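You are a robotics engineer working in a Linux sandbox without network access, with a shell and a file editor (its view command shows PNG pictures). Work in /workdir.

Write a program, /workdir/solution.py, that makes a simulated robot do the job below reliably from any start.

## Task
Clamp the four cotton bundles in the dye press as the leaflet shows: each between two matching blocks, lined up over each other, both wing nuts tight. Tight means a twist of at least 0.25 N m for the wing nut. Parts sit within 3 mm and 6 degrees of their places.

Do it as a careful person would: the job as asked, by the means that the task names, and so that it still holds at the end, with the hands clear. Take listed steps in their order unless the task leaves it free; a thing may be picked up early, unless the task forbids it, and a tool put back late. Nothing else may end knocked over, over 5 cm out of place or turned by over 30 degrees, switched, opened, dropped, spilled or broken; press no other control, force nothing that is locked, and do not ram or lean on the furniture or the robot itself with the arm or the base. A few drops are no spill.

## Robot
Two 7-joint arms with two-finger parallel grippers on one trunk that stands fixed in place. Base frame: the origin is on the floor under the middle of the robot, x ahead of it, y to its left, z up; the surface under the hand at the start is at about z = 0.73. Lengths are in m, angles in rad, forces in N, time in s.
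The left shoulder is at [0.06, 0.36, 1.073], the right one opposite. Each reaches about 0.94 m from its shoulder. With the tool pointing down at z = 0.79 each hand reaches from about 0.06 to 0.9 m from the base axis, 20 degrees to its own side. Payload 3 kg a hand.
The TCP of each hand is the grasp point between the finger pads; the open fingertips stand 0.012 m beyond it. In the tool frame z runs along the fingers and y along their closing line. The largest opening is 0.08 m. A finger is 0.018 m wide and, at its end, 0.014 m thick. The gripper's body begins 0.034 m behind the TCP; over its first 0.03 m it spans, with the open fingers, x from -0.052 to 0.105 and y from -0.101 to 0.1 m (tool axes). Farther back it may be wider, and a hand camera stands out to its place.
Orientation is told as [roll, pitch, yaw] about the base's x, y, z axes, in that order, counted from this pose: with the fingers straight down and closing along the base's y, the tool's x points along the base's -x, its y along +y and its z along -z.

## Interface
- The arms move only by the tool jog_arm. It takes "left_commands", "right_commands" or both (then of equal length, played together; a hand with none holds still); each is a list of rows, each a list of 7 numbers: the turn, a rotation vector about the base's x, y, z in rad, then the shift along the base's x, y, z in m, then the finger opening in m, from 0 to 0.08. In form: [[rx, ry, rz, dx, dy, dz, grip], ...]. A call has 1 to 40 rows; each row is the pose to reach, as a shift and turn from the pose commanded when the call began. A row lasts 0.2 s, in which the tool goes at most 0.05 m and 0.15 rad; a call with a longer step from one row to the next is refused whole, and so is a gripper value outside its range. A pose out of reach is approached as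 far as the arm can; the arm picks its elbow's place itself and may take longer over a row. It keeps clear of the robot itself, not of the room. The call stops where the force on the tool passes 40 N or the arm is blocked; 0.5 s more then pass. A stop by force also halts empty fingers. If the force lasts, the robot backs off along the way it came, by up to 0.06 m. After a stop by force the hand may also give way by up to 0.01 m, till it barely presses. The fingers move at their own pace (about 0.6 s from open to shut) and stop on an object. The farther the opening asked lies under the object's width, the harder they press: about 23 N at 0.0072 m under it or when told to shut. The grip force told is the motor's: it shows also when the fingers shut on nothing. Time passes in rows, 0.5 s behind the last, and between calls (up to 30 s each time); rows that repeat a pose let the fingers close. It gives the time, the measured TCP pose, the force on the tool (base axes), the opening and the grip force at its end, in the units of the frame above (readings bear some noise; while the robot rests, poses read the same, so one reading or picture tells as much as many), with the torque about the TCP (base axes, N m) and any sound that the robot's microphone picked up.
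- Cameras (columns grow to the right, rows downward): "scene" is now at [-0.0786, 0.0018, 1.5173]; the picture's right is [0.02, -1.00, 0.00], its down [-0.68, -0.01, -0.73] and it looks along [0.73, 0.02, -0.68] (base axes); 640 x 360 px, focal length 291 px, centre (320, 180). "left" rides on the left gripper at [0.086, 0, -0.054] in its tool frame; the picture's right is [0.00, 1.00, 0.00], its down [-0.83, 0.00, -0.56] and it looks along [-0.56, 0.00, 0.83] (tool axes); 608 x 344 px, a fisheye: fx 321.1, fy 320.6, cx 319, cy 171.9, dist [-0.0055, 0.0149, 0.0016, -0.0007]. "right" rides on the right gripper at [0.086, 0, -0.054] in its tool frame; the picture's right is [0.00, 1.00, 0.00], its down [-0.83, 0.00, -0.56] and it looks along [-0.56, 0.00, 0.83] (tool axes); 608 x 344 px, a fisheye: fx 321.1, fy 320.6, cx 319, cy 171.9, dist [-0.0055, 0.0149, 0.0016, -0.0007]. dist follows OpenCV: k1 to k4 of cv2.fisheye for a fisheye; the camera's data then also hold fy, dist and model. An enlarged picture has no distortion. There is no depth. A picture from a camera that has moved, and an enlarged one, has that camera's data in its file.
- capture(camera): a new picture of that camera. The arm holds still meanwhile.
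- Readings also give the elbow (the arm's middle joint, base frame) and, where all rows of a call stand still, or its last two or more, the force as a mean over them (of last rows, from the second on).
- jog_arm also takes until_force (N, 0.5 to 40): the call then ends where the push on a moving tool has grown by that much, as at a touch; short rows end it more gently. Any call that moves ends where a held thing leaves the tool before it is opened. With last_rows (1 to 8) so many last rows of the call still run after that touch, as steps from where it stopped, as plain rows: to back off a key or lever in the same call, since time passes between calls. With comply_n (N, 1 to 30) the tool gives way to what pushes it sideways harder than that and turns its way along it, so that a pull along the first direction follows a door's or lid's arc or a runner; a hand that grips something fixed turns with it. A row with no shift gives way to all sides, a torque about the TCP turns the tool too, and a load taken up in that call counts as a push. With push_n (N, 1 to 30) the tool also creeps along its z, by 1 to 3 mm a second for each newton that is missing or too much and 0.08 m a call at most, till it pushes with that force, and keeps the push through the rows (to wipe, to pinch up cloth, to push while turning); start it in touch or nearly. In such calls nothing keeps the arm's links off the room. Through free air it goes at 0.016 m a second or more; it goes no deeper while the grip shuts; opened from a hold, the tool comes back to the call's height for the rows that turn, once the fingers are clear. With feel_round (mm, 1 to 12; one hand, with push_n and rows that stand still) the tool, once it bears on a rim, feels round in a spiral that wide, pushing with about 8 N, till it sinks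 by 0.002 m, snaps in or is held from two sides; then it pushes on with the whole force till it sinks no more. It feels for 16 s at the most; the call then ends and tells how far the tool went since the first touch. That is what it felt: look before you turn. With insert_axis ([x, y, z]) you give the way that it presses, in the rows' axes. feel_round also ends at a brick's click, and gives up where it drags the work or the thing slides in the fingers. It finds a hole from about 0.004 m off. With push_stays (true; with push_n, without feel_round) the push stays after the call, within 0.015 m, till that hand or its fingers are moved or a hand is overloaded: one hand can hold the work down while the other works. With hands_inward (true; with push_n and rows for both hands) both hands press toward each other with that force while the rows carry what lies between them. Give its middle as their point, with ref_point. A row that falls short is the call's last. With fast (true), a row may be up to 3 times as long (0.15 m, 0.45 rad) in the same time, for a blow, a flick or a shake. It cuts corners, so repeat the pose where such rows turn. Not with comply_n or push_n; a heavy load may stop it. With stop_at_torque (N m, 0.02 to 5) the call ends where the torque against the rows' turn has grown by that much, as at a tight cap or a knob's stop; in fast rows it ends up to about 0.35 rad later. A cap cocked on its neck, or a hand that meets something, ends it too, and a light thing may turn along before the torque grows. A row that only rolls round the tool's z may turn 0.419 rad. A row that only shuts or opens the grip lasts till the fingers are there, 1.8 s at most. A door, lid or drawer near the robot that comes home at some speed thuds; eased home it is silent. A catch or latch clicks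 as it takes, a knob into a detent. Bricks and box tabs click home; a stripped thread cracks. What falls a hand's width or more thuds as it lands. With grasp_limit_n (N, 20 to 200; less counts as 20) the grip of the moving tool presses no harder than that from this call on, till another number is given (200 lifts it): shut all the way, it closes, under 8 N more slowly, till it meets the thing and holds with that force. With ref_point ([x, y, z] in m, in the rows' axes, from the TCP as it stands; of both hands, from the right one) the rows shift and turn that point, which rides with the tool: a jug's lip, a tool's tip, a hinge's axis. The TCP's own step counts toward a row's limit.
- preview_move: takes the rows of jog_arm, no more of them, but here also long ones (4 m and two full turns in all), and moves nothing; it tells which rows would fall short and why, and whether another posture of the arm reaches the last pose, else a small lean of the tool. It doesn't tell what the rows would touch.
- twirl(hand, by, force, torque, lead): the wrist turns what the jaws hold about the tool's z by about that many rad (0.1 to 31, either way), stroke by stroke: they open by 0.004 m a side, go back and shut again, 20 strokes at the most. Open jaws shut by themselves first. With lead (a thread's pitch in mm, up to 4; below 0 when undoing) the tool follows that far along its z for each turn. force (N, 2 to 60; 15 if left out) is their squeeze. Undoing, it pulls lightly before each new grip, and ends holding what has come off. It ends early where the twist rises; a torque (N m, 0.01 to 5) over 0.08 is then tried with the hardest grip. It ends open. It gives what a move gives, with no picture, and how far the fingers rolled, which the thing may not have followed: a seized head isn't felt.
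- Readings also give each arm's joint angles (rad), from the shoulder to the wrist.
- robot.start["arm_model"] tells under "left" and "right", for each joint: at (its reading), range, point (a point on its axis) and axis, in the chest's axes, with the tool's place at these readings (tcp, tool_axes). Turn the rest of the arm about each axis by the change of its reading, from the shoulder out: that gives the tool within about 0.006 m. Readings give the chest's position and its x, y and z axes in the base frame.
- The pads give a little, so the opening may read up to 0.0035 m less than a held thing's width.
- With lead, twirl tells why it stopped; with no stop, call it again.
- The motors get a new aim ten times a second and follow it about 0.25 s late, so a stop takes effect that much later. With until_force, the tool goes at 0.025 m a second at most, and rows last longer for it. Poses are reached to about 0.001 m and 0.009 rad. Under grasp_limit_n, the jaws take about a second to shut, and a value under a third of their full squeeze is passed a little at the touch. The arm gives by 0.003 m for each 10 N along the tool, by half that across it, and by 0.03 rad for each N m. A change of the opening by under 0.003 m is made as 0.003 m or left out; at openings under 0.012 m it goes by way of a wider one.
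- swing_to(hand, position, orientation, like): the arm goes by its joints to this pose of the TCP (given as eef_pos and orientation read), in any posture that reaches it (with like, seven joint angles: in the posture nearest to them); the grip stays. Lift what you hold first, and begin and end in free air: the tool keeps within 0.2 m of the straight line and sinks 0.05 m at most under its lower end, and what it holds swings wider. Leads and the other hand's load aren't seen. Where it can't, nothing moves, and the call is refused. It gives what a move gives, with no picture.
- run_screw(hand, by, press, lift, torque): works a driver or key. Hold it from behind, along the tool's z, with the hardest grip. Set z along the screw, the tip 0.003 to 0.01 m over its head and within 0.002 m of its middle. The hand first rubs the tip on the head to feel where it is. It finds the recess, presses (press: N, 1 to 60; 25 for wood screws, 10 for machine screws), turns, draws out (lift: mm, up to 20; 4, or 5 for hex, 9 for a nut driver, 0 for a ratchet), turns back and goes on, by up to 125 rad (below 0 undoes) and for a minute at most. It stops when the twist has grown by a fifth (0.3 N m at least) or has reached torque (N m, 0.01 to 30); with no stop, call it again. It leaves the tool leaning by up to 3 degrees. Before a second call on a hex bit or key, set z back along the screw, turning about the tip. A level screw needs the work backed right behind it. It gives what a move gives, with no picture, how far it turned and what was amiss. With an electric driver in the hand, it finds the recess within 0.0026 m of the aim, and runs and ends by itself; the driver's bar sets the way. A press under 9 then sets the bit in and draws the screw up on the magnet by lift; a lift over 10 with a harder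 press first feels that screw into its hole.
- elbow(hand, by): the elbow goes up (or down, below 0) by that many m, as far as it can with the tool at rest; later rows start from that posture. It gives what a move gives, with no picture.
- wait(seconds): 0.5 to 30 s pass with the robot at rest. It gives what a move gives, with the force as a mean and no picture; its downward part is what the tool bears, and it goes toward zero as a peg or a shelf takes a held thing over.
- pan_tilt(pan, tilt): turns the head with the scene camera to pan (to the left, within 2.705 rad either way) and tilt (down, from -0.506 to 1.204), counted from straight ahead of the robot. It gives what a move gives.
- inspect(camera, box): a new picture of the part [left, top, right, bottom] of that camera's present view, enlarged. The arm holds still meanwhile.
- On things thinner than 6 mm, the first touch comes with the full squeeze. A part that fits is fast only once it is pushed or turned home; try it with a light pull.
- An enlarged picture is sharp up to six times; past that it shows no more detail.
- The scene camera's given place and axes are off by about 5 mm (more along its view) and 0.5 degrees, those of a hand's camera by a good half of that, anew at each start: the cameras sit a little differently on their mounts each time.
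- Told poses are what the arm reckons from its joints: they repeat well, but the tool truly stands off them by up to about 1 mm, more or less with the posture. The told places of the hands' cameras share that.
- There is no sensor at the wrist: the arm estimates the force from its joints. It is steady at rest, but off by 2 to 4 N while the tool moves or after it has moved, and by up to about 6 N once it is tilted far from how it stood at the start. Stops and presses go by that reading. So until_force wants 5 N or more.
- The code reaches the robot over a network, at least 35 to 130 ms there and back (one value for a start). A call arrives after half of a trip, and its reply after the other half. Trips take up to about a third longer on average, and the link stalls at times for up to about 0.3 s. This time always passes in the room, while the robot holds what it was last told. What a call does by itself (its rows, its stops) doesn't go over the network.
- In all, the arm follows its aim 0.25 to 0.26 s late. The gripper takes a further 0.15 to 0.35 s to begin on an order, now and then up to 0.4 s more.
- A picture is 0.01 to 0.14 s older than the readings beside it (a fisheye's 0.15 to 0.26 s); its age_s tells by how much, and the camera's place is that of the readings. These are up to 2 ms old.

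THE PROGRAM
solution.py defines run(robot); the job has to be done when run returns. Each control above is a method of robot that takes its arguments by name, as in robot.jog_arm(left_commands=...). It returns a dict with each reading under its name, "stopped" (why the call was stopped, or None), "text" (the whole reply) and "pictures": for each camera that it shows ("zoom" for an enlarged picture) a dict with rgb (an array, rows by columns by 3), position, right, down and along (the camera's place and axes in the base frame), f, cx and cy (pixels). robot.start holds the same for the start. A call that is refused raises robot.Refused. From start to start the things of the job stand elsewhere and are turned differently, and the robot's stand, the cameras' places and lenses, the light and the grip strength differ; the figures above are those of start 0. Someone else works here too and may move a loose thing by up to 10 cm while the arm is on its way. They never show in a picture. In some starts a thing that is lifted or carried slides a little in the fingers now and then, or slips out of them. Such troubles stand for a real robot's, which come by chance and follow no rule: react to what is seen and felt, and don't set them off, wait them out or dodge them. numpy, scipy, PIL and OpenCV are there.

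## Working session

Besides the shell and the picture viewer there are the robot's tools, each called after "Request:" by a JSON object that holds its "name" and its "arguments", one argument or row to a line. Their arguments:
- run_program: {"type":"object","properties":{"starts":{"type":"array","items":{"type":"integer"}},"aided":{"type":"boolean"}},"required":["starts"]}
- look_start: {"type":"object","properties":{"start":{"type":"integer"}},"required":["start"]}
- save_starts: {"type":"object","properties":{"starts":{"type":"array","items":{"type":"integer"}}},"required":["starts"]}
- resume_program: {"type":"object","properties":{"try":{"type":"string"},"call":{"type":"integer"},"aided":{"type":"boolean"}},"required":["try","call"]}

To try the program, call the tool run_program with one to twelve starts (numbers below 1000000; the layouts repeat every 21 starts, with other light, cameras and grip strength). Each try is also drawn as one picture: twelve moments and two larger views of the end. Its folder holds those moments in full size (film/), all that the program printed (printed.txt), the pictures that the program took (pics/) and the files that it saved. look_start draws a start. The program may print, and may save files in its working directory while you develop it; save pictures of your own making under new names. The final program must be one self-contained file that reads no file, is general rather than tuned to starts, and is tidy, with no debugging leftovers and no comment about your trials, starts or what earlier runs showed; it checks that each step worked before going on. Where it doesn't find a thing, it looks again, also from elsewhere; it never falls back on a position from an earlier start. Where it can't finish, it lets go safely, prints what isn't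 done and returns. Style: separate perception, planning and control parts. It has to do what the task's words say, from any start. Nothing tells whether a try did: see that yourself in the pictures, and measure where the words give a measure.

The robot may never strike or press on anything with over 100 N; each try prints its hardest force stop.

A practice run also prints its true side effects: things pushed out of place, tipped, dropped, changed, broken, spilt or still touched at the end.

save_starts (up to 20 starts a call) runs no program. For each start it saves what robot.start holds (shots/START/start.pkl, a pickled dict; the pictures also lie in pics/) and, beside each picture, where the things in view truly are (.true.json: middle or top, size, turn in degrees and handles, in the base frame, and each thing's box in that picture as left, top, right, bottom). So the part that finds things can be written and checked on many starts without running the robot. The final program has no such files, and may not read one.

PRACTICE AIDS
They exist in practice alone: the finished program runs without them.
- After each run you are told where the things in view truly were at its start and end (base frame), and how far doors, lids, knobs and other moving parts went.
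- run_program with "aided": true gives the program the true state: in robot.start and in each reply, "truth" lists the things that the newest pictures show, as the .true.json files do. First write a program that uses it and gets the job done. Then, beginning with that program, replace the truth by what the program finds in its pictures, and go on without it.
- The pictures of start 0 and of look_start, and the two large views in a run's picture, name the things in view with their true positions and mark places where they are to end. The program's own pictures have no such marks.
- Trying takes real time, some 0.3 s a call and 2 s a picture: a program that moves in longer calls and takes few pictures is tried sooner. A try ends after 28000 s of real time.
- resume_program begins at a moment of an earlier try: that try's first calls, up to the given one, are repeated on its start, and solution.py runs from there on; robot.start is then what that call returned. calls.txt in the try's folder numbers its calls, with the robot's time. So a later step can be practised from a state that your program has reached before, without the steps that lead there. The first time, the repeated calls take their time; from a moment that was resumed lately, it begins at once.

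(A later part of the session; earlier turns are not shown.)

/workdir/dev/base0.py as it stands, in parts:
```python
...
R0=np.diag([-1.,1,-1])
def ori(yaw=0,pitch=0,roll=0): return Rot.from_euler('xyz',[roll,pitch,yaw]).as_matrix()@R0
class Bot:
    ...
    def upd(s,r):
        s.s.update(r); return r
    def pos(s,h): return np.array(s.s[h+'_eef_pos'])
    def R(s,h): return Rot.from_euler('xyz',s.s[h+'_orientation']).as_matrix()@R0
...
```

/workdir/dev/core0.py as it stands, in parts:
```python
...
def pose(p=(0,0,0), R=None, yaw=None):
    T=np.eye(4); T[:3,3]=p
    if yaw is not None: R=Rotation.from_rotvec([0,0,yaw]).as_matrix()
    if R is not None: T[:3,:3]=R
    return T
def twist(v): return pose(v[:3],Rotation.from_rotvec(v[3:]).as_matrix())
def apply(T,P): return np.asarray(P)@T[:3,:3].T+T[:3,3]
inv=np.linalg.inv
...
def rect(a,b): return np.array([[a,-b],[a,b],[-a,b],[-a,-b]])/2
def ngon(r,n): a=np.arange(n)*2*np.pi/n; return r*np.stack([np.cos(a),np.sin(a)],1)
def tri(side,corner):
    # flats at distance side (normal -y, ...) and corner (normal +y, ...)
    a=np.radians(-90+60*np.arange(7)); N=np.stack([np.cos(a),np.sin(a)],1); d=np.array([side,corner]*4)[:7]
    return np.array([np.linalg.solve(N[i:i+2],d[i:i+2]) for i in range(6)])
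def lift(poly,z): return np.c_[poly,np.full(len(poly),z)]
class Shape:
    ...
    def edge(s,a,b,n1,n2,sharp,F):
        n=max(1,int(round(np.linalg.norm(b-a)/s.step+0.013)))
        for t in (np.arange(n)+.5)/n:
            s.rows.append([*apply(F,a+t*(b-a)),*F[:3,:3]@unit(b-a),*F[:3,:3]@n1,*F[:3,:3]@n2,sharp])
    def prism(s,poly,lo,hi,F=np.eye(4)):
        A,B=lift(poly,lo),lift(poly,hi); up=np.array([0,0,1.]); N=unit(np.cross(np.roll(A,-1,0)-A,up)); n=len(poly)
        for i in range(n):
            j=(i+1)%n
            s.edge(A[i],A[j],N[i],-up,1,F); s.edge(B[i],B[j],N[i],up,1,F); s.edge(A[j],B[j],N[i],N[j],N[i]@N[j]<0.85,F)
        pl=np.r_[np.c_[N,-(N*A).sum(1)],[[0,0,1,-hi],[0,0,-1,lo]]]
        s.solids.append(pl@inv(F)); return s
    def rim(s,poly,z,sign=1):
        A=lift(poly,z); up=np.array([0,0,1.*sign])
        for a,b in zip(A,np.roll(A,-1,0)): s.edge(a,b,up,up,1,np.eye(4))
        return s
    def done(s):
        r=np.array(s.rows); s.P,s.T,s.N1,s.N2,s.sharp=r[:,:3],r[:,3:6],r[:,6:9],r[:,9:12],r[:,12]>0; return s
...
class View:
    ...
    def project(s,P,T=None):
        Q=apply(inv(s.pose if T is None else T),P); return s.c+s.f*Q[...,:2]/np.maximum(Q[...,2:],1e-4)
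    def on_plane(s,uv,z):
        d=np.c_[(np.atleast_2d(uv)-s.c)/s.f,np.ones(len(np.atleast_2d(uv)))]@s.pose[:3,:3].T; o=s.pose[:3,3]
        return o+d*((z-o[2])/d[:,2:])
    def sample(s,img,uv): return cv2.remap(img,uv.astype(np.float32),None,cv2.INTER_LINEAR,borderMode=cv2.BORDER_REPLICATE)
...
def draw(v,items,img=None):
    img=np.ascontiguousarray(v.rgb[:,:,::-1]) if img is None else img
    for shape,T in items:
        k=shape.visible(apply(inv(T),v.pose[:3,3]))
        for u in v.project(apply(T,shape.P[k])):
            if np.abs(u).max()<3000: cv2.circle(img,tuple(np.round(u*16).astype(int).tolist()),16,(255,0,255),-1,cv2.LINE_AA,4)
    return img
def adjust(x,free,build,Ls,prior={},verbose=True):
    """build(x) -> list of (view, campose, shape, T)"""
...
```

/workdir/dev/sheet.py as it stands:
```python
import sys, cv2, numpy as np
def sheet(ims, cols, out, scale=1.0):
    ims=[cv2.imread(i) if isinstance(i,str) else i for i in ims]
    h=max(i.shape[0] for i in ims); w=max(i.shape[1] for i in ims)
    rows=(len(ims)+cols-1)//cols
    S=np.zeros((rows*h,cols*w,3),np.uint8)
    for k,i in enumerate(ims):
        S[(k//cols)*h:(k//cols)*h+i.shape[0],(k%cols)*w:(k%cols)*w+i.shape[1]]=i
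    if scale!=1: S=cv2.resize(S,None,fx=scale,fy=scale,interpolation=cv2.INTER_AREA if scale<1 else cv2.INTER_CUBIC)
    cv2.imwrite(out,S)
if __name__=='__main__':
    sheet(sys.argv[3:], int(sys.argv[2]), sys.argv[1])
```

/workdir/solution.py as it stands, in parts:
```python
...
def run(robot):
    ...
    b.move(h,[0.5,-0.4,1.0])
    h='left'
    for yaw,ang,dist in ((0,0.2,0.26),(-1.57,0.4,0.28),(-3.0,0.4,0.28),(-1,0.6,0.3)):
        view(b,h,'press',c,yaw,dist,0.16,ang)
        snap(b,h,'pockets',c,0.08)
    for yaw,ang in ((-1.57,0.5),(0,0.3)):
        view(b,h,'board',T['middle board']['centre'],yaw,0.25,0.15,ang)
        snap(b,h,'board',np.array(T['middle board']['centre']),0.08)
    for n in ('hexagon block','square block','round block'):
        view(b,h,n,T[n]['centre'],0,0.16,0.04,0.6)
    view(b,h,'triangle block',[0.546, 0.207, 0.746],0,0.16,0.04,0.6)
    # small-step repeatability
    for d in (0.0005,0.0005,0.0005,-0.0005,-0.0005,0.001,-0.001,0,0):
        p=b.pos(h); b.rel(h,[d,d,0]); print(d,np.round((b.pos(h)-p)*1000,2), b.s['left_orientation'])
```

```bash
cd /workdir && cat > dev/measure.py <<'EOF'
import sys,pickle,functools; sys.path.insert(0,'dev')
from core0 import *
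from sheet import sheet
L=pickle.load(open('runs/006_start5/log.pkl','rb')); V=[View(e['pic']) for e in L]
cache=functools.lru_cache(64)
@cache
def press(h,hx,hr,tx,ts,tc,rx,rr,rh,wood):
    s=Shape(0.004).prism(rect(.26,.09),h-wood,h).rim(ngon(hr,6)+[hx,0],h).rim(tri(ts,tc)+[tx,0],h)
    for k in(-1,1): s.prism(ngon(rr,24)+[k*rx,0],h,rh)
    return s.done()
@cache
def board(sx,ss,cx,cr,bx,br):
    s=Shape(0.003).prism(rect(.26,.056),0,.012).rim(rect(ss,ss)+[sx,0],.012).rim(ngon(cr,24)+[cx,0],.012)
    for k in(-1,1): s.rim(ngon(br,16)+[k*bx,0],.012)
    return s.done()
@cache
def bar(ax,ar):
    s=Shape(0.003).prism(rect(.26,.056),0,.014)
    for k in(-1,1): s.rim(ngon(ar,16)+[k*ax,0],.014)
    return s.done()
@cache
def block(kind,a,b=0,h=.014):
    p={'hex':lambda:ngon(a,6),'sq':lambda:rect(a,a),'rd':lambda:ngon(a,48),'tri':lambda:tri(a,b),'bun':lambda:rect(a,b)}[kind]()
    return Shape(0.002).prism(p,0,h).done()
@cache
def washer(a,b,h): return Shape(.002).prism(ngon(a,48),0,h).rim(ngon(b,24),h).done()
K=dict(h=.029,hx=.042,hr=.0249,tx=-.042,ts=.017,tc=.0248,rx=.108,rr=.004,rh=.157,wood=.018)
B=dict(sx=.042,ss=.0396,cx=-.042,cr=.0218,bx=.108,br=.0047); A=dict(ax=.108,ar=.0047)
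x={**K,**B,**A,'hexr':.024,'sq':.038,'rd':.021,'t1':.0162,'t2':.024,'b1':.055,'b2':.055,'bh':.018,'w1':.013,'w2':.0045,'wh':.008}
P=dict(press=(.673,-.042,-90),board=(.732,.258,-90),bar=(.734,-.342,-90),hex=(.542,.285,-95),sq=(.632,.285,-45),rd=(.542,.129,0),tri=(.542,.207,-90),bun=(.634,-.382,-84),wa=(.534,-.031,0))
for k,v in P.items(): x.update({k+'_x':v[0],k+'_y':v[1],k+'_a':np.radians(v[2])})
idx=[i for i,e in enumerate(L) if e['tag'] not in('fingers','nuts') and i!=22]
for h,v in dict(left=[-2.5,.4,.8,-4,5,-3.6],right=[1.3,.6,-.3,5,-2.5,-1.5]).items():
    for k in range(6): x[h+str(k)]=v[k]/1000
prior={}
def cam(x,i): return V[i].told@twist(np.array([x[L[i]['hand']+str(k)] for k in range(6)]))@twist(np.array([x.get(f'v{i}_{k}',0) for k in range(6)]))
def build(x):
    out=[]
    for i in idx:
        t=L[i]['tag']
        n,sh={'press':lambda:('press',press(*[x[k] for k in K])),'pockets':lambda:('press',press(*[x[k] for k in K])),'board':lambda:('board',board(*[x[k] for k in B])),'bar':lambda:('bar',bar(x['ax'],x['ar'])),
          'hexagon block':lambda:('hex',block('hex',x['hexr'])),'square block':lambda:('sq',block('sq',x['sq'])),'round block':lambda:('rd',block('rd',x['rd'])),'triangle block':lambda:('tri',block('tri',x['t1'],x['t2'])),
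          'bundle':lambda:('bun',block('bun',x['b1'],x['b2'],x['bh'])),'washer':lambda:('wa',washer(x['w1'],x['w2'],x['wh']))}[t]()
        out.append((V[i],cam(x,i),sh,pose([x[n+'_x'],x[n+'_y'],.739],yaw=x[n+'_a'])))
    return out
x=adjust(x,[k for k in x if '_' in k],build,[.002,.002])
x=adjust(x,list(x),build,[.002,.0015,.001])
for i in idx:
    for k in range(6): x[f'v{i}_{k}']=0.; prior[f'v{i}_{k}']=0.0001 if k<3 else 0.0003
x=adjust(x,list(x),build,[.001,.001,.0005],prior)
print({k:float(round(v*1000,2)) for k,v in x.items() if k[0]!='v'})
it=build(x); pickle.dump((x,{i:cam(x,i) for i in range(len(L))}),open('dev/x5.pkl','wb'))
sheet([draw(it[j][0],[it[j][2:]]) for j in [idx.index(i) for i in (10,35,28,27)]],2,'pics/a.png')
EOF
time python3 dev/measure.py | sed 's/np.float64//g'
```

```text
n 9062 med 0.7831808699034615
n 8944 med 0.45615109505654344
n 9102 med 0.278824465147894
{'h': 26.13, 'hx': 41.95, 'hr': 24.89, 'tx': -42.07, 'ts': 16.98, 'tc': 24.78, 'rx': 107.99, 'rr': 3.77, 'rh': 154.74, 'wood': 17.44, 'sx': 41.44, 'ss': 39.51, 'cx': -42.05, 'cr': 21.12, 'bx': 108.21, 'br': 4.38, 'ax': 108.06, 'ar': 4.65, 'hexr': 23.76, 'sq': 37.39, 'rd': 20.68, 't1': 15.79, 't2': 23.99, 'b1': 55.27, 'b2': 56.36, 'bh': 16.9, 'w1': 13.0, 'w2': 4.53, 'wh': 7.99, 'press_x': 672.9, 'press_y': -41.52, 'press_a': -1566.83, 'board_x': 731.44, 'board_y': 258.15, 'board_a': -1567.08, 'bar_x': 734.59, 'bar_y': -341.05, 'bar_a': -1568.79, 'hex_x': 540.92, 'hex_y': 284.98, 'hex_a': -1640.39, 'sq_x': 630.97, 'sq_y': 285.13, 'sq_a': -778.85, 'rd_x': 541.68, 'rd_y': 129.2, 'rd_a': 11.35, 'tri_x': 541.39, 'tri_y': 206.98, 'tri_a': -1573.11, 'bun_x': 635.24, 'bun_y': -381.7, 'bun_a': -1460.99, 'wa_x': 534.22, 'wa_y': -30.65, 'wa_a': -1.67, 'left0': -2.44, 'left1': -0.42, 'left2': 3.29, 'left3':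 -1.68, 'left4': 4.43, 'left5': -4.35, 'right0': 1.37, 'right1': -0.99, 'right2': 2.08, 'right3': 5.23, 'right4': -3.04, 'right5': -1.79}
real	0m7.537s
user	0m8.519s
sys	0m0.519s
```

View /workdir/pics/a.png

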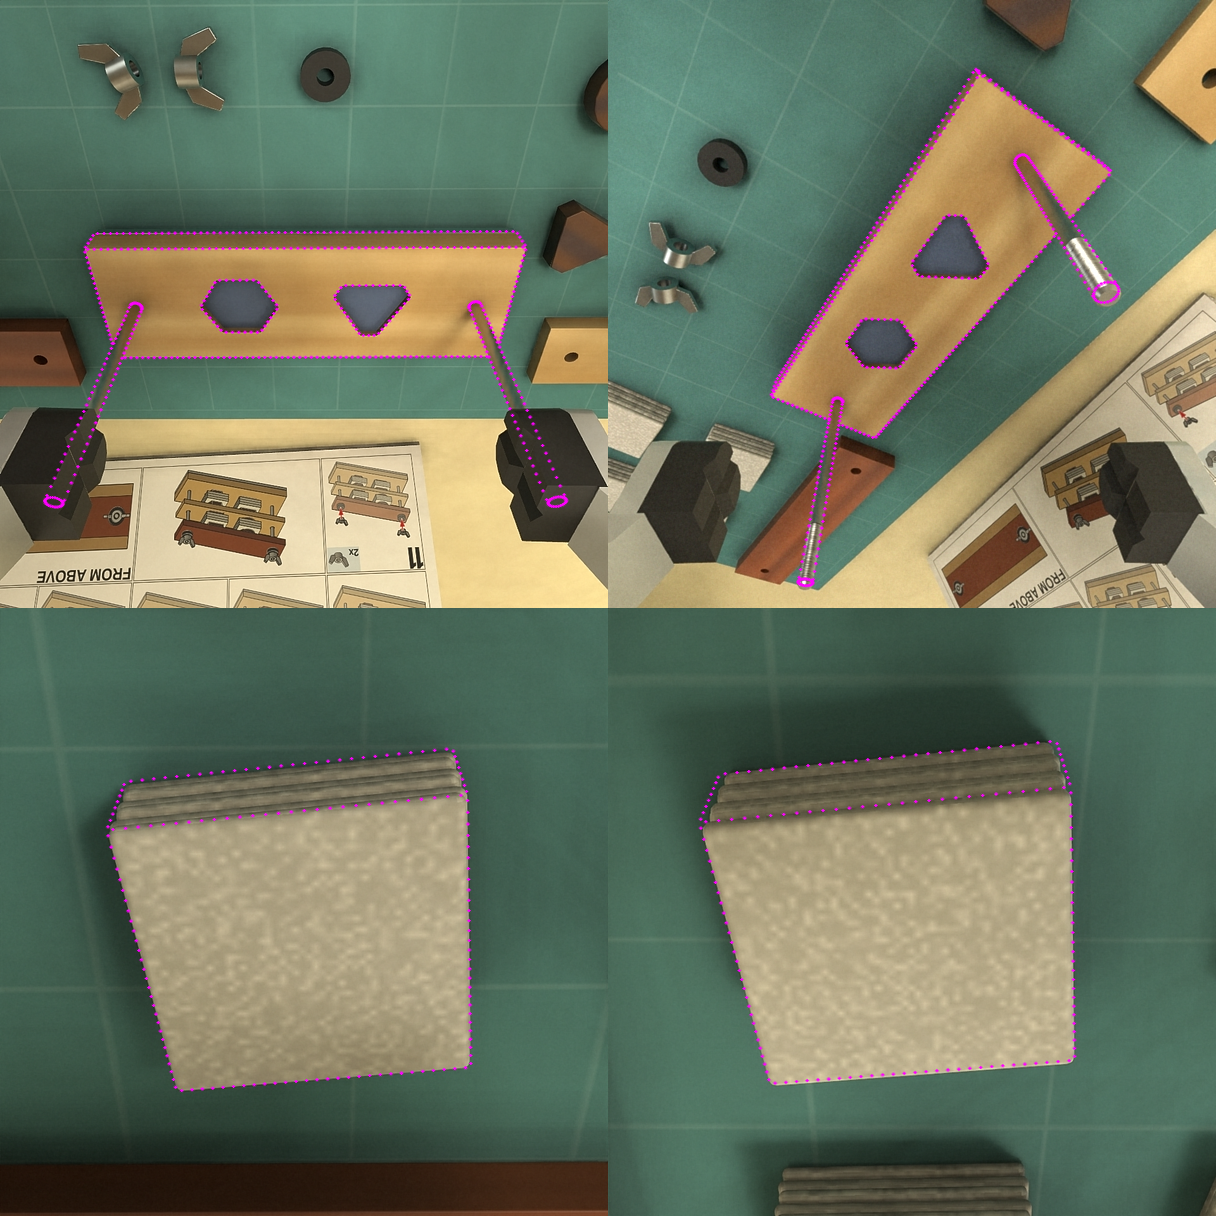

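```bash
cd /workdir
cat > dev/measure2.py <<'EOF'
import sys,pickle,functools; sys.path.insert(0,'dev')
from core0 import *
from base0 import R0
from sheet import sheet
L=pickle.load(open('runs/006_start5/log.pkl','rb')); V=[View(e['pic']) for e in L]
for v in V: v.log=np.sqrt(cv2.GaussianBlur(v.rgb.astype(np.float32),(0,0),0.8)+30)/5
x5,C=pickle.load(open('dev/x5.pkl','rb'))
cache=functools.lru_cache(64)
FY=pose(R=np.array([[1,0,0],[0,0,-1],[0,1,0]]))
@cache
def nut(r,h,t,z0,x1,z1,x2,z2,x3,z3,x4,z4,hole):
    s=Shape(.001).prism(ngon(r,32),0,h).rim(ngon(hole,16),h).rim(ngon(hole,16),0,-1)
    w=np.array([[.007,z0],[x1,z1],[x2,z2],[x3,z3],[x4,z4]])
    for a in (0,np.pi): s.prism(w,-t/2,t/2,pose(yaw=a)@FY)
    return s.done()
K=dict(r=.009,h=.011,t=.004,z0=.002,x1=.017,z1=.005,x2=.0235,z2=.019,x3=.0175,z3=.0205,x4=.0075,z4=.010,hole=.004)
x=dict(K)
idx=[17,19,21,23]
for i in idx: V[i].pose=C[i]
# hub centres picked from picture 19
p=V[19].on_plane(np.array([[(587-365)/.6,(521-365)/.6],[(469-365)/.6,(525-365)/.6]]),.748); print(p)
x.update(a_x=p[0,0],a_y=p[0,1],a_a=np.radians(180),a_r=.28,a_z=.748,b_x=p[1,0],b_y=p[1,1],b_a=np.radians(-25),b_r=-.28,b_z=.748,a_p=0,b_p=0)
def T(x,n): return pose([x[n+'_x'],x[n+'_y'],x[n+'_z']],yaw=x[n+'_a'])@twist([0,0,0,x[n+'_p'],0,0])@FY@pose(yaw=x[n+'_r'])@pose([0,0,-x['h']/2])
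def build(x): return [(V[i],C[i],nut(*[x[k] for k in K]),T(x,n)) for i in idx for n in 'ab']
x=adjust(x,[k for k in x if '_' in k and k[-1] not in 'pz'],build,[.003,.003,.002,.002])
x=adjust(x,[k for k in x if k!='x4'],build,[.002,.002,.0015,.001,.001,.0007,.0005])
print({k:float(round(v*1000,2)) for k,v in x.items()})
it=build(x); ims=[draw(it[j][0],[it[j][2:],it[j+1][2:]]) for j in (2,4)]
FX=pose(R=np.array([[0,0,1],[1,0,0],[0,1,0]]))
@cache
def fing(w,hw,z0,z1,p0,p1,f0,f1):
    s=Shape(.001)
    for a in (0,np.pi):
        F=pose(yaw=a)@pose([0,w/2,0])@FX
        s.prism(np.array([[0,z0],[p0,z0],[p1,z1],[0,z1]]),-hw,hw,F)
        s.prism(np.array([[p0,z0],[f0,z0],[f1,z1],[p1,z1]]),-hw,hw,F)
    return s.done()
K2=dict(hw=.00875,z0=-.007,z1=.0115,p0=.0095,p1=.0095,f0=.0155,f1=.014); x=dict(K2)
MOUNT={'left':[.0855,.0009,-.0548],'right':[.0868,-.0004,-.0546]}
RC=Rotation.from_matrix(np.array([[0,1,0],[-.8272,0,-.5619],[-.5619,0,.8272]]).T).as_matrix()
def build(x): return [(V[i],C[i],fing(L[i]['state'][L[i]['hand']+'_grip_width'],*[x[k] for k in K2]),V[i].told@inv(pose(MOUNT[L[i]['hand']],RC))@pose([x[L[i]['hand']+'x'],x[L[i]['hand']+'y'],x[L[i]['hand']+'z']])) for i in range(6)]
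x.update(leftx=0,lefty=0,leftz=0,rightx=0,righty=0,rightz=0)
x=adjust(x,['lefty','leftz','righty','rightz'],build,[.002,.002,.001])
x=adjust(x,[k for k in x if k not in('z1',)],build,[.0015,.001,.001,.0005])
print({k:float(round(v*1000,2)) for k,v in x.items()})
it=build(x); ims+=[draw(it[j][0],[it[j][2:]]) for j in (1,5)]
sheet([i[100:480] for i in ims],2,'pics/a.png')
EOF
python3 dev/measure2.py
```

```text
[[ 0.53087294 -0.10004972  0.748     ]
 [ 0.53182947 -0.13450825  0.748     ]]
n 1509 med 2.6109867761258494
n 1282 med 0.4397688573821787
{'r': 8.55, 'h': 11.07, 't': 3.36, 'z0': 1.93, 'x1': 15.85, 'z1': 5.05, 'x2': 20.79, 'z2': 19.08, 'x3': 14.96, 'z3': 21.81, 'x4': 7.5, 'z4': 10.89, 'hole': 4.38, 'a_x': 531.08, 'a_y': -100.18, 'a_a': 3178.91, 'a_r': 1.31, 'a_z': 746.85, 'b_x': 530.93, 'b_y': -133.54, 'b_a': -404.35, 'b_r': -333.5, 'b_z': 748.36, 'a_p': -1.78, 'b_p': -10.29}
n 1358 med 1.0885567146527726
n 1283 med 0.7189592342275398
{'hw': 8.73, 'z0': -5.83, 'z1': 11.5, 'p0': 8.23, 'p1': 9.54, 'f0': 14.42, 'f1': 13.81, 'leftx': 0.08, 'lefty': 0.41, 'leftz': -0.8, 'rightx': 0.47, 'righty': 0.22, 'rightz': -1.5}
```

View /workdir/pics/a.png

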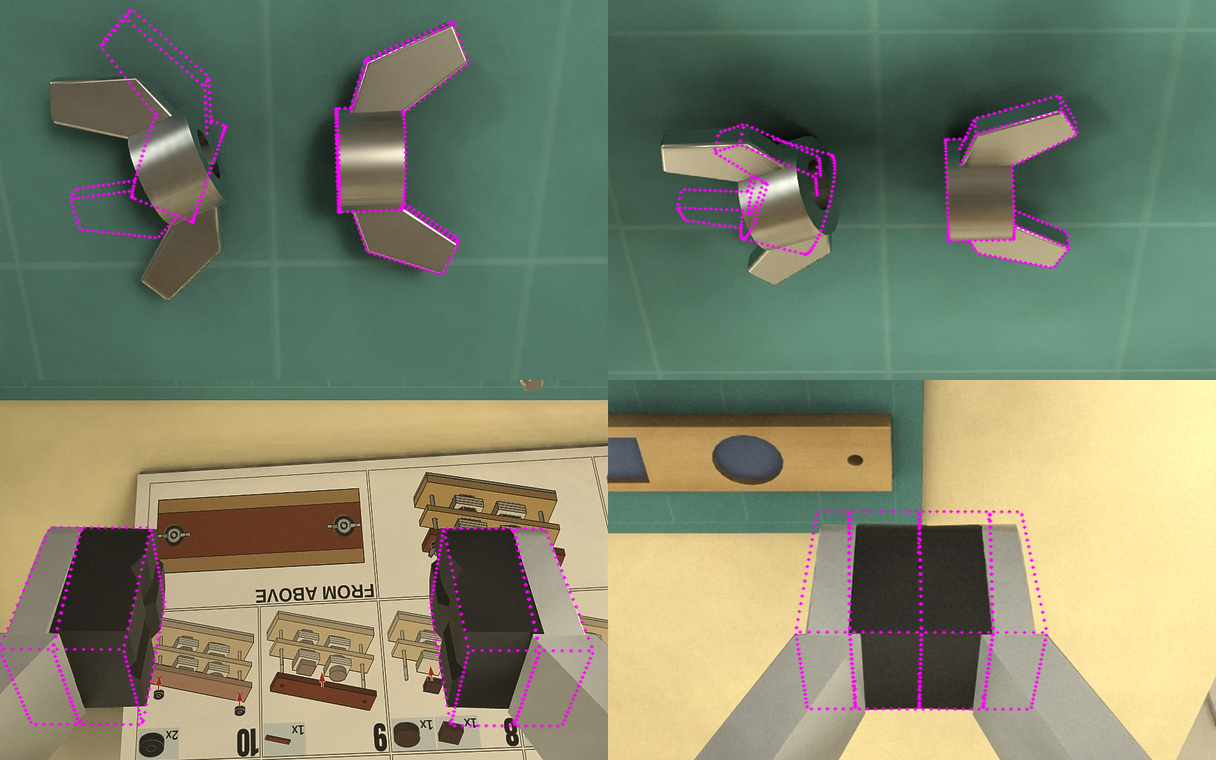

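```bash
cd /workdir && python3 - <<'EOF'
s=open('dev/measure2.py').read()
s=s.replace("b_a=np.radians(-25),b_r=-.28","b_a=np.radians(25),b_r=.3").replace("a_r=.28","a_r=0.")
s=s.replace("r=.009,h=.011,t=.004,z0=.002,x1=.017,z1=.005,x2=.0235,z2=.019,x3=.0175,z3=.0205,x4=.0075,z4=.010","r=.0085,h=.011,t=.0034,z0=.002,x1=.016,z1=.005,x2=.021,z2=.019,x3=.015,z3=.0218,x4=.0075,z4=.011")
a=s.index('FX=pose'); b=s.index("MOUNT=")
s=s[:a]+'''
@cache
def fing(w,*q):
    A,B,B2,Cc,D,E=np.reshape(q,(6,3)); s=Shape(.001); n=np.array([.85,0,-.53]); inner=lambda p:np.array([p[0],.003,p[2]])
    for k in (-1,1):
        for a,b in ((A,inner(A)),(A,B),(B,inner(B)),(B2,Cc),(Cc,inner(Cc)),(D,E)):
            s.edge((a+[0,w/2,0])*[1,k,1],(b+[0,w/2,0])*[1,k,1],n,n,1,np.eye(4))
    return s.done()
'''+s[b:]
s=s.replace("x.update(leftx=0,",'''Tt=V[1].told@inv(pose(MOUNT['right'],RC)); Ct=inv(Tt)@C[1]; K2={}
for n,(ul,ur) in dict(A=((79,527),(513,530)),B=((51,632),(545,633)),B2=((63,633),(533,634)),C=((78,707),(520,708)),D=((48,528),(545,530)),E=((8,633),(588,633))).items():
    from scipy.optimize import least_squares
    xs=-.00875 if n=='C' else .00875
    f=lambda q:np.r_[V[1].project(np.array([xs,-q[0]-.02,q[1]]),Ct)-ul+[0,280],V[1].project(np.array([xs,q[0]+.02,q[1]]),Ct)-ur+[0,280]]
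    q=least_squares(f,[.01,0]).x; K2.update({n+'x':xs,n+'y':q[0],n+'z':q[1]})
x=dict(K2); print({k:float(round(v*1000,2)) for k,v in x.items()})
x.update(leftx=0,''')
s=s.replace("x=adjust(x,['lefty','leftz','righty','rightz'],build,[.002,.002,.001])","x=adjust(x,['lefty','leftz','righty'],build,[.002,.002,.001])")
s=s.replace("if k not in('z1',)","if k not in('rightx','rightz')").replace("[.0015,.001,.001,.0005])","[.001,.001,.0005,.0005])")
open('dev/measure2.py','w').write(s)
EOF
python3 dev/measure2.py
```

```text
[[ 0.53087294 -0.10004972  0.748     ]
 [ 0.53182947 -0.13450825  0.748     ]]
n 1966 med 1.758094082512922
n 1922 med 0.3664173189389236
{'r': 8.54, 'h': 11.11, 't': 3.42, 'z0': 1.92, 'x1': 15.81, 'z1': 5.13, 'x2': 20.82, 'z2': 18.99, 'x3': 15.03, 'z3': 21.82, 'x4': 7.5, 'z4': 10.9, 'hole': 4.39, 'a_x': 531.08, 'a_y': -100.18, 'a_a': 3179.56, 'a_r': -0.01, 'a_z': 746.84, 'b_x': 532.06, 'b_y': -133.37, 'b_a': 393.17, 'b_r': -2.6, 'b_z': 746.78, 'a_p': -0.86, 'b_p': 0.08}
{'Ax': 8.75, 'Ay': 9.77, 'Az': 10.2, 'Bx': 8.75, 'By': 9.4, 'Bz': -4.96, 'B2x': 8.75, 'B2y': 7.94, 'B2z': -5.09, 'Cx': -8.75, 'Cy': 9.43, 'Cz': -4.92, 'Dx': 8.75, 'Dy': 14.06, 'Dz': 10.12, 'Ex': 8.75, 'Ey': 14.5, 'Ez': -5.03}
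n 633 med 0.7490851175539524
n 613 med 0.304557254758578
{'Ax': 8.49, 'Ay': 9.56, 'Az': 10.56, 'Bx': 8.78, 'By': 9.47, 'Bz': -4.85, 'B2x': 8.75, 'B2y': 8.08, 'B2z': -5.24, 'Cx': -7.62, 'Cy': 7.9, 'Cz': -5.46, 'Dx': 12.06, 'Dy': 12.29, 'Dz': 8.98, 'Ex': 8.33, 'Ey': 14.7, 'Ez': -4.89, 'leftx': -0.23, 'lefty': 0.37, 'leftz': -1.61, 'rightx': 0.0, 'righty': 0.18, 'rightz': 0.0}
```

View /workdir/pics/a.png

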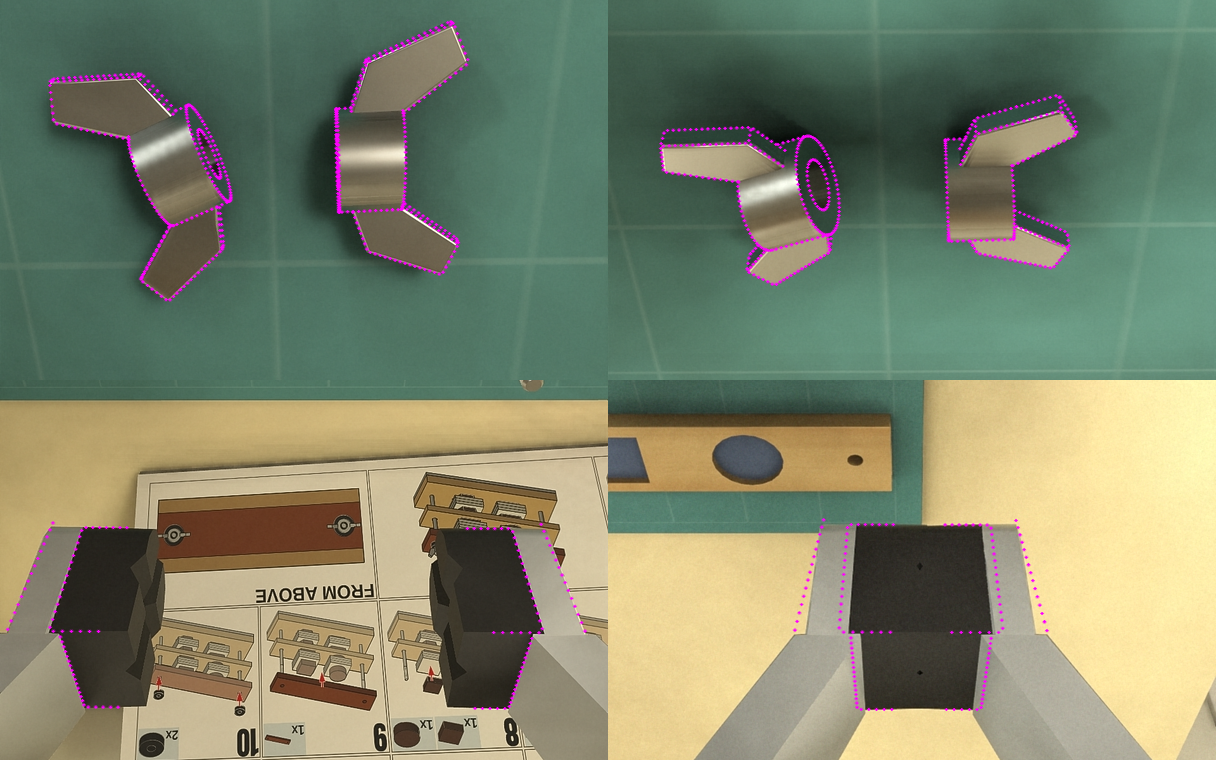

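```bash
cd /workdir
python3 - <<'EOF'
import sys,json,pickle; sys.path.insert(0,'dev')
from core0 import *
from sheet import sheet
def load(f):
    p=json.load(open(f+'.json')); p['rgb']=cv2.imread(f+'.png')[:,:,::-1]; return View(p)
def ortho(v,o,ex,ey,nx,ny,step,grid=10):
    X,Y=np.meshgrid(np.arange(nx),np.arange(ny)); P=np.array(o)+step*(X[...,None]*np.array(ex)+Y[...,None]*np.array(ey))
    im=v.sample(np.ascontiguousarray(v.rgb[:,:,::-1]),v.project(P)); k=int(round(grid/1000/step))
    im[::k,::3]=(255,0,255); im[::3,::k]=(255,0,255); return im
v=load('runs/003_start5/pics/028_zoom')
a=ortho(v,[.6405,-.041+.10,.9504+.16],[0,-1,0],[0,0,-1],600,450,.0004,20)
for s,c in ((3,(.8365,-.035,0)),(9,(.8325,-.006,1))):
    v=load(f'runs/004_start{s}/pics/004_zoom'); im=v.rgb.astype(float)
    m=(im[...,1]>1.15*im[...,0]).astype(np.uint8); n,lab,st,_=cv2.connectedComponentsWithStats(m); k=1+st[1:,4].argmax()
    P=v.on_plane(np.argwhere(lab==k)[:,::-1],.739)[:,:2]; print(cv2.minAreaRect((P*1000).astype(np.float32)),c)
L=pickle.load(open('runs/006_start5/log.pkl','rb')); x5,C=pickle.load(open('dev/x5.pkl','rb'))
def V(i): v=View(L[i]['pic']); v.pose=C[i]; return v
b=ortho(V(12),[.40,.22,.739],[0,-1,0],[1,0,0],600,450,.001,50)
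e=[cv2.imread(f'runs/002_start0/pics/00{k}_zoom.png') for k in (3,4)]
sheet([a,b]+e,2,'pics/a.png')
# pocket depth: floor outline seen on the far side
from scipy.optimize import minimize_scalar
for i,poly,top,T in ((13,ngon(.0249,6)+[.042,0],.026,pose([x5['press_x'],x5['press_y'],.739],yaw=x5['press_a'])),(11,ngon(.0249,6)+[.042,0],.026,pose([x5['press_x'],x5['press_y'],.739],yaw=x5['press_a'])),(38,rect(.0396,.0396)+[.042,0],.012,pose([x5['board_x'],x5['board_y'],.739],yaw=x5['board_a']))):
    v=V(i); blue=(v.rgb[...,2].astype(int)>v.rgb[...,0])
    def mask(z): return cv2.fillPoly(np.zeros((608,608),np.uint8),[np.round(v.project(apply(T,lift(poly,z)))*16).astype(np.int32)],1,cv2.LINE_8,4)>0
    t=mask(top); ds=np.arange(0,8,.25); print(i,ds[np.argmin([((t&mask(top-d/1000))^(blue&t)).sum() for d in ds])])
EOF
```

```text
((754.44189453125, -41.202972412109375), (367.8820495605469, 893.1967163085938), 0.3591611385345459) (0.8365, -0.035, 0)
((730.623291015625, -10.672882080078125), (351.5430603027344, 886.1309204101562), 1.061429738998413) (0.8325, -0.006, 1)
13 5.5
11 5.25
38 4.75
```

View /workdir/pics/a.png

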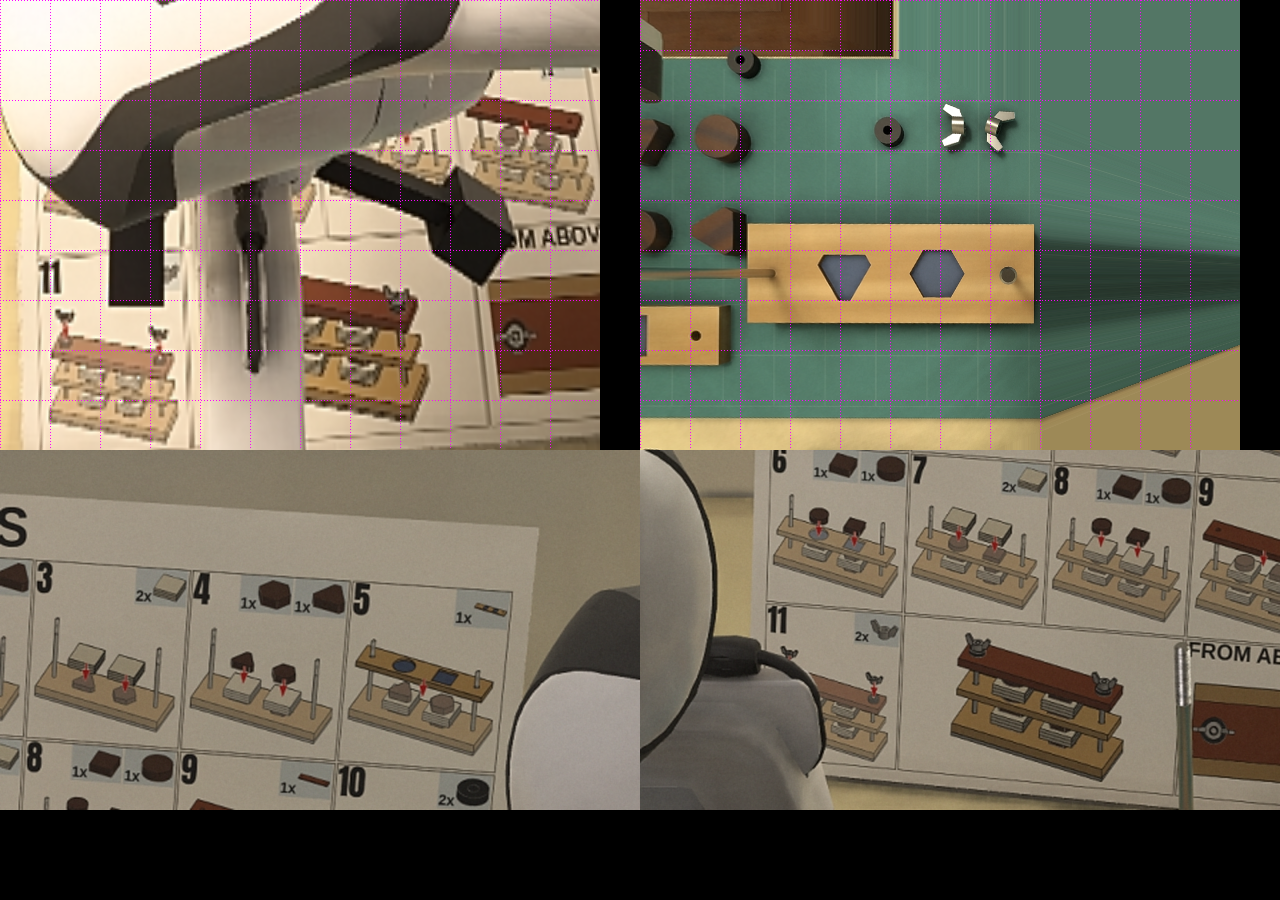

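```bash
cd /workdir
cat dev/base0.py > solution.py; cat >> solution.py <<'EOF'
def run(robot):
    b=Bot(robot); h='right'
    cmd=b.pos(h).copy(); Rc=b.R(h)
    def go(pts,R=None,v=0.04,hold=0,tag='',**kw):
        nonlocal cmd,Rc
        rows=[]; last=cmd
        rv=np.zeros(3) if R is None else Rot.from_matrix(R@Rc.T).as_rotvec()
        for p in np.atleast_2d(pts):
            n=int(max(1,np.ceil(max(np.linalg.norm(p-last)/v,np.linalg.norm(rv)/0.14))))
            rows+=[[float(x) for x in [*(rv*k/n),*(last+(p-last)*k/n-cmd),0.08]] for k in range(1,n+1)]; last=p
        b.upd(robot.jog_arm(right_commands=rows+rows[-1:]*hold,**kw)); cmd=last
        if R is not None: Rc=R
        print(tag,np.round((b.pos(h)-cmd)*1000,1),np.round(Rot.from_matrix(b.R(h)@Rc.T).as_rotvec()*1000),b.s['right_contact_force'],b.s['right_ft_torque'][2],b.s['right_joint angles'][6],b.s['right_joint angles'][2],b.s['time_s'],b.s['stopped'])
    P=np.array([0.73,0.02,0.95]); Z=np.array([0,0,1.])
    go(P,ori(1.57),tag='far')
    for k in range(3):
        c=robot.capture(camera=h)['pictures'][h]; print('  cam',c['position'])
        go(cmd+[0.0004,0,0],tag='x+.4')
    for k in range(6): go([P+0.01*Z,P+[0.0003*k,0,0]],v=0.005,tag='updown')
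    for k in range(4): go([P+0.01*Z,P+[0,0.0003*k,0]],v=0.002,tag='slow')
    for k in range(5): go(cmd-0.003*Z,v=0.001,tag='down')
    for k in range(3): go(cmd+[0,0.003,0],v=0.001,tag='y')
    for k in range(2): go(cmd,hold=10,tag='hold')
    go(P,ori(0))
    for yaw in (-1.5,-1.6,-1.7,-1.8,-1.9): go(P,ori(yaw),tag=f'yaw{yaw}')
    go([0.7,-0.1,0.95],ori(2.5-2*np.pi+4))
    go(cmd,ori(3.0))
    for k in range(6): go(cmd,ori(2.5-0.5*k),tag='turn',stop_at_torque=0.1)
EOF
```

```text
(no output)
```

Request:
{"name": "run_program", "arguments": {
  "starts": [5]
}}

```text
start 5: the program ran to its end; ended at 70 s after 41 calls; force stops 0; side effects: none; picture: runs/007_start5/film.png
truly, at the start (base frame, m): press base middle [0.673, -0.042, 0.817], turned -90.0 degrees; middle board middle [0.732, 0.258, 0.745], turned -90.0 degrees; clamp bar middle [0.734, -0.342, 0.746], turned -90.0 degrees; triangle block middle [0.546, 0.207, 0.746], turned -90.0 degrees; triangle block middle [0.636, 0.127, 0.746], turned -120.0 degrees; cotton bundle middle [0.539, -0.282, 0.748], turned -96.0 degrees; hexagon block middle [0.632, 0.363, 0.746], turned -65.0 degrees; hexagon block middle [0.542, 0.285, 0.746], turned -95.0 degrees; cotton bundle middle [0.539, -0.382, 0.748], turned -92.0 degrees; round block middle [0.632, 0.207, 0.746], turned -40.0 degrees; round block middle [0.542, 0.129, 0.746], turned -70.0 degrees; cotton bundle middle [0.634, -0.282, 0.748], turned -88.0 degrees; square block middle [0.542, 0.363, 0.746], turned -15.0 degrees; square block middle [0.632, 0.285, 0.746], turned -45.0 degrees; cotton bundle middle [0.634, -0.382, 0.748], turned -84.0 degrees; thick washer middle [0.534, -0.031, 0.743], turned 19.0 degrees
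truly, at the end (base frame, m): press base middle [0.673, -0.042, 0.817], turned -90.0 degrees; middle board middle [0.732, 0.258, 0.745], turned -90.0 degrees; clamp bar middle [0.734, -0.342, 0.746], turned -90.0 degrees; triangle block middle [0.546, 0.207, 0.746], turned -90.0 degrees; triangle block middle [0.636, 0.127, 0.746], turned -120.0 degrees; cotton bundle middle [0.539, -0.282, 0.748], turned -96.0 degrees; hexagon block middle [0.632, 0.363, 0.746], turned -65.0 degrees; hexagon block middle [0.542, 0.285, 0.746], turned -95.0 degrees; cotton bundle middle [0.539, -0.382, 0.748], turned -92.0 degrees; round block middle [0.632, 0.207, 0.746], turned -40.0 degrees; round block middle [0.542, 0.129, 0.746], turned -70.0 degrees; cotton bundle middle [0.634, -0.282, 0.748], turned -88.0 degrees; square block middle [0.542, 0.363, 0.746], turned -15.0 degrees; square block middle [0.632, 0.285, 0.746], turned -45.0 degrees; cotton bundle middle [0.634, -0.382, 0.748], turned -84.0 degrees; thick washer middle [0.534, -0.031, 0.743], turned 19.0 degrees
.  2. -1.] [0.3, 0.5, 0.6] 0.21 -0.951 0.298 21.8 None
slow [-0.2 -0.2  0.5] [-5.  2. -1.] [0.5, 1.8, -0.1] 0.04 -0.951 0.298 24.8 None
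slow [-0.3 -0.3  0.2] [-5.  2. -1.] [-0.8, 0.5, -0.2] 0.18 -0.951 0.298 27.7 None
down [-0.1 -0.4  0.5] [-5.  2. -1.] [-0.5, 0.5, -0.1] 0.17 -0.951 0.297 29.1 None
down [ 0.2 -0.2  0.8] [-5.  2. -1.] [0.0, 0.4, -0.2] 0.2 -0.949 0.297 30.4 None
down [ 0.1 -0.3  0.1] [-5.  2. -1.] [0.0, 0.9, -0.1] 0.14 -0.949 0.297 31.8 None
down [ 0.1 -0.2  0.4] [-5.  2. -1.] [0.2, 0.6, -0.2] 0.13 -0.949 0.295 33.1 None
down [-0.1 -0.2  0.2] [-5.  2. -1.] [0.1, 0.4, -0.3] 0.1 -0.948 0.295 34.5 None
y [ 0.  -0.2  0. ] [-5.  2. -1.] [-0.5, 0.8, -0.4] 0.09 -0.946 0.295 35.6 None
y [0.  0.3 0.5] [-3.  2. -1.] [-0.9, 0.8, -0.5] -0.05 -0.944 0.295 36.8 None
y [ 0.2 -0.3  0.6] [-5.  2. -1.] [-1.7, 0.7, -0.2] -0.07 -0.942 0.293 37.9 None
hold [ 0.2 -0.3  0.7] [-5.  2. -1.] [-1.8, 0.6, -0.2] -0.07 -0.942 0.293 40.7 None
hold [ 0.2 -0.3  0.7] [-3.  2. -1.] [-1.7, 0.5, -0.2] -0.06 -0.942 0.293 43.4 None
 [0.4 0.  0.4] [ 2.  3. -3.] [-1.2, 0.9, 0.0] -0.11 0.536 0.051 46.4 None
yaw-1.5 [ 0.  -0.3  0.2] [ 2.  0. -8.] [-1.0, 0.9, 0.1] -0.06 1.96 -0.185 49.1 None
yaw-1.6 [-0.1  0.1  0.6] [ 3. -0.  1.] [-0.3, 0.3, -0.7] -0.09 2.047 -0.197 49.9 None
yaw-1.7 [ 0.1  0.2 -0.4] [ 5.  3. -1.] [-0.8, 0.2, -0.1] -0.1 2.072 -0.431 50.8 None
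yaw-1.8 [ 0.8 -1.6  0.1] [ 5. -2. -3.] [-0.2, -0.5, 0.2] -0.06 2.07 -0.75 52.3 None
yaw-1.9 [ 0.3 -1.   0. ] [ 5. -2.  1.] [-1.3, -0.6, 0.8] -0.02 2.068 -1.129 53.2 None
 [ 0.2 -1.2  0.2] [0. 0. 1.] [-0.2, 1.2, -0.4] -0.03 -0.232 -0.993 57.1 None
 [-0.4 -0.2 -0.2] [-5. -4. -3.] [-0.7, 0.3, 0.0] -0.06 -2.819 -0.559 62.4 None
turn [0.2 0.3 0.5] [ -5.  -2. 263.] [-1.3, 0.3, 0.9] 0.04 -2.594 -0.579 63.6 stopped in row 3 (right hand): the torque grew by the amount asked; the commanded pose is now the measured one
turn [ 0.4 -0.1  0.9] [ -1.  -1. 253.] [0.3, -0.8, 0.3] -0.06 -2.124 -0.672 65.0 None
turn [0.4 0.3 0. ] [ -2.  -0. 493.] [-0.6, 0.6, -0.6] -0.13 -1.876 -0.698 66.2 stopped in row 3 (right hand): the torque grew by the amount asked; the commanded pose is now the measured one
turn [0.6 0.2 0.2] [ -2.   0. 922.] [-0.5, 1.3, -0.1] 0.03 -1.805 -0.698 67.2 stopped in row 2 (right hand): the torque grew by the amount asked; the commanded pose is now the measured one
turn [0.3 0.  0.1] [  2.  -1. 912.] [-0.2, 1.4, 0.3] -0.03 -1.333 -0.782 68.5 None
turn [ 0.3 -0.1 -0.7] [  4.  -3. 913.] [-1.4, 1.2, 0.3] 0.01 -0.873 -0.867 69.9 None
```

```bash
cd /workdir && head -9 runs/007_start5/printed.txt
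```

```text
far [ 0.3 -0.5  0.3] [-5.  3.  3.] [0.7, 0.3, 0.5] -0.07 -0.955 0.302 3.0 None
  cam [ 0.7306 -0.0666  1.0054]
x+.4 [-0.3 -0.2 -0.1] [-3.  2. -1.] [0.4, 0.3, -0.2] -0.08 -0.951 0.302 3.8 None
  cam [ 0.7303 -0.0668  1.0047]
x+.4 [ 0.1 -0.3  0.2] [-3.  2. -1.] [0.2, 0.5, -0.2] -0.09 -0.951 0.3 4.6 None
  cam [ 0.7313 -0.0666  1.0049]
x+.4 [-0.3 -0.3  0. ] [-5.  2. -1.] [0.2, 0.4, -0.2] -0.1 -0.951 0.3 5.4 None
updown [ 0.1 -0.2  0.8] [-5.  2. -1.] [-0.9, 1.3, 0.0] 0.05 -0.951 0.302 7.1 None
updown [-0.1 -0.3  0.3] [-5.  2. -1.] [-1.4, 1.4, 0.4] 0.15 -0.951 0.3 8.9 None
```

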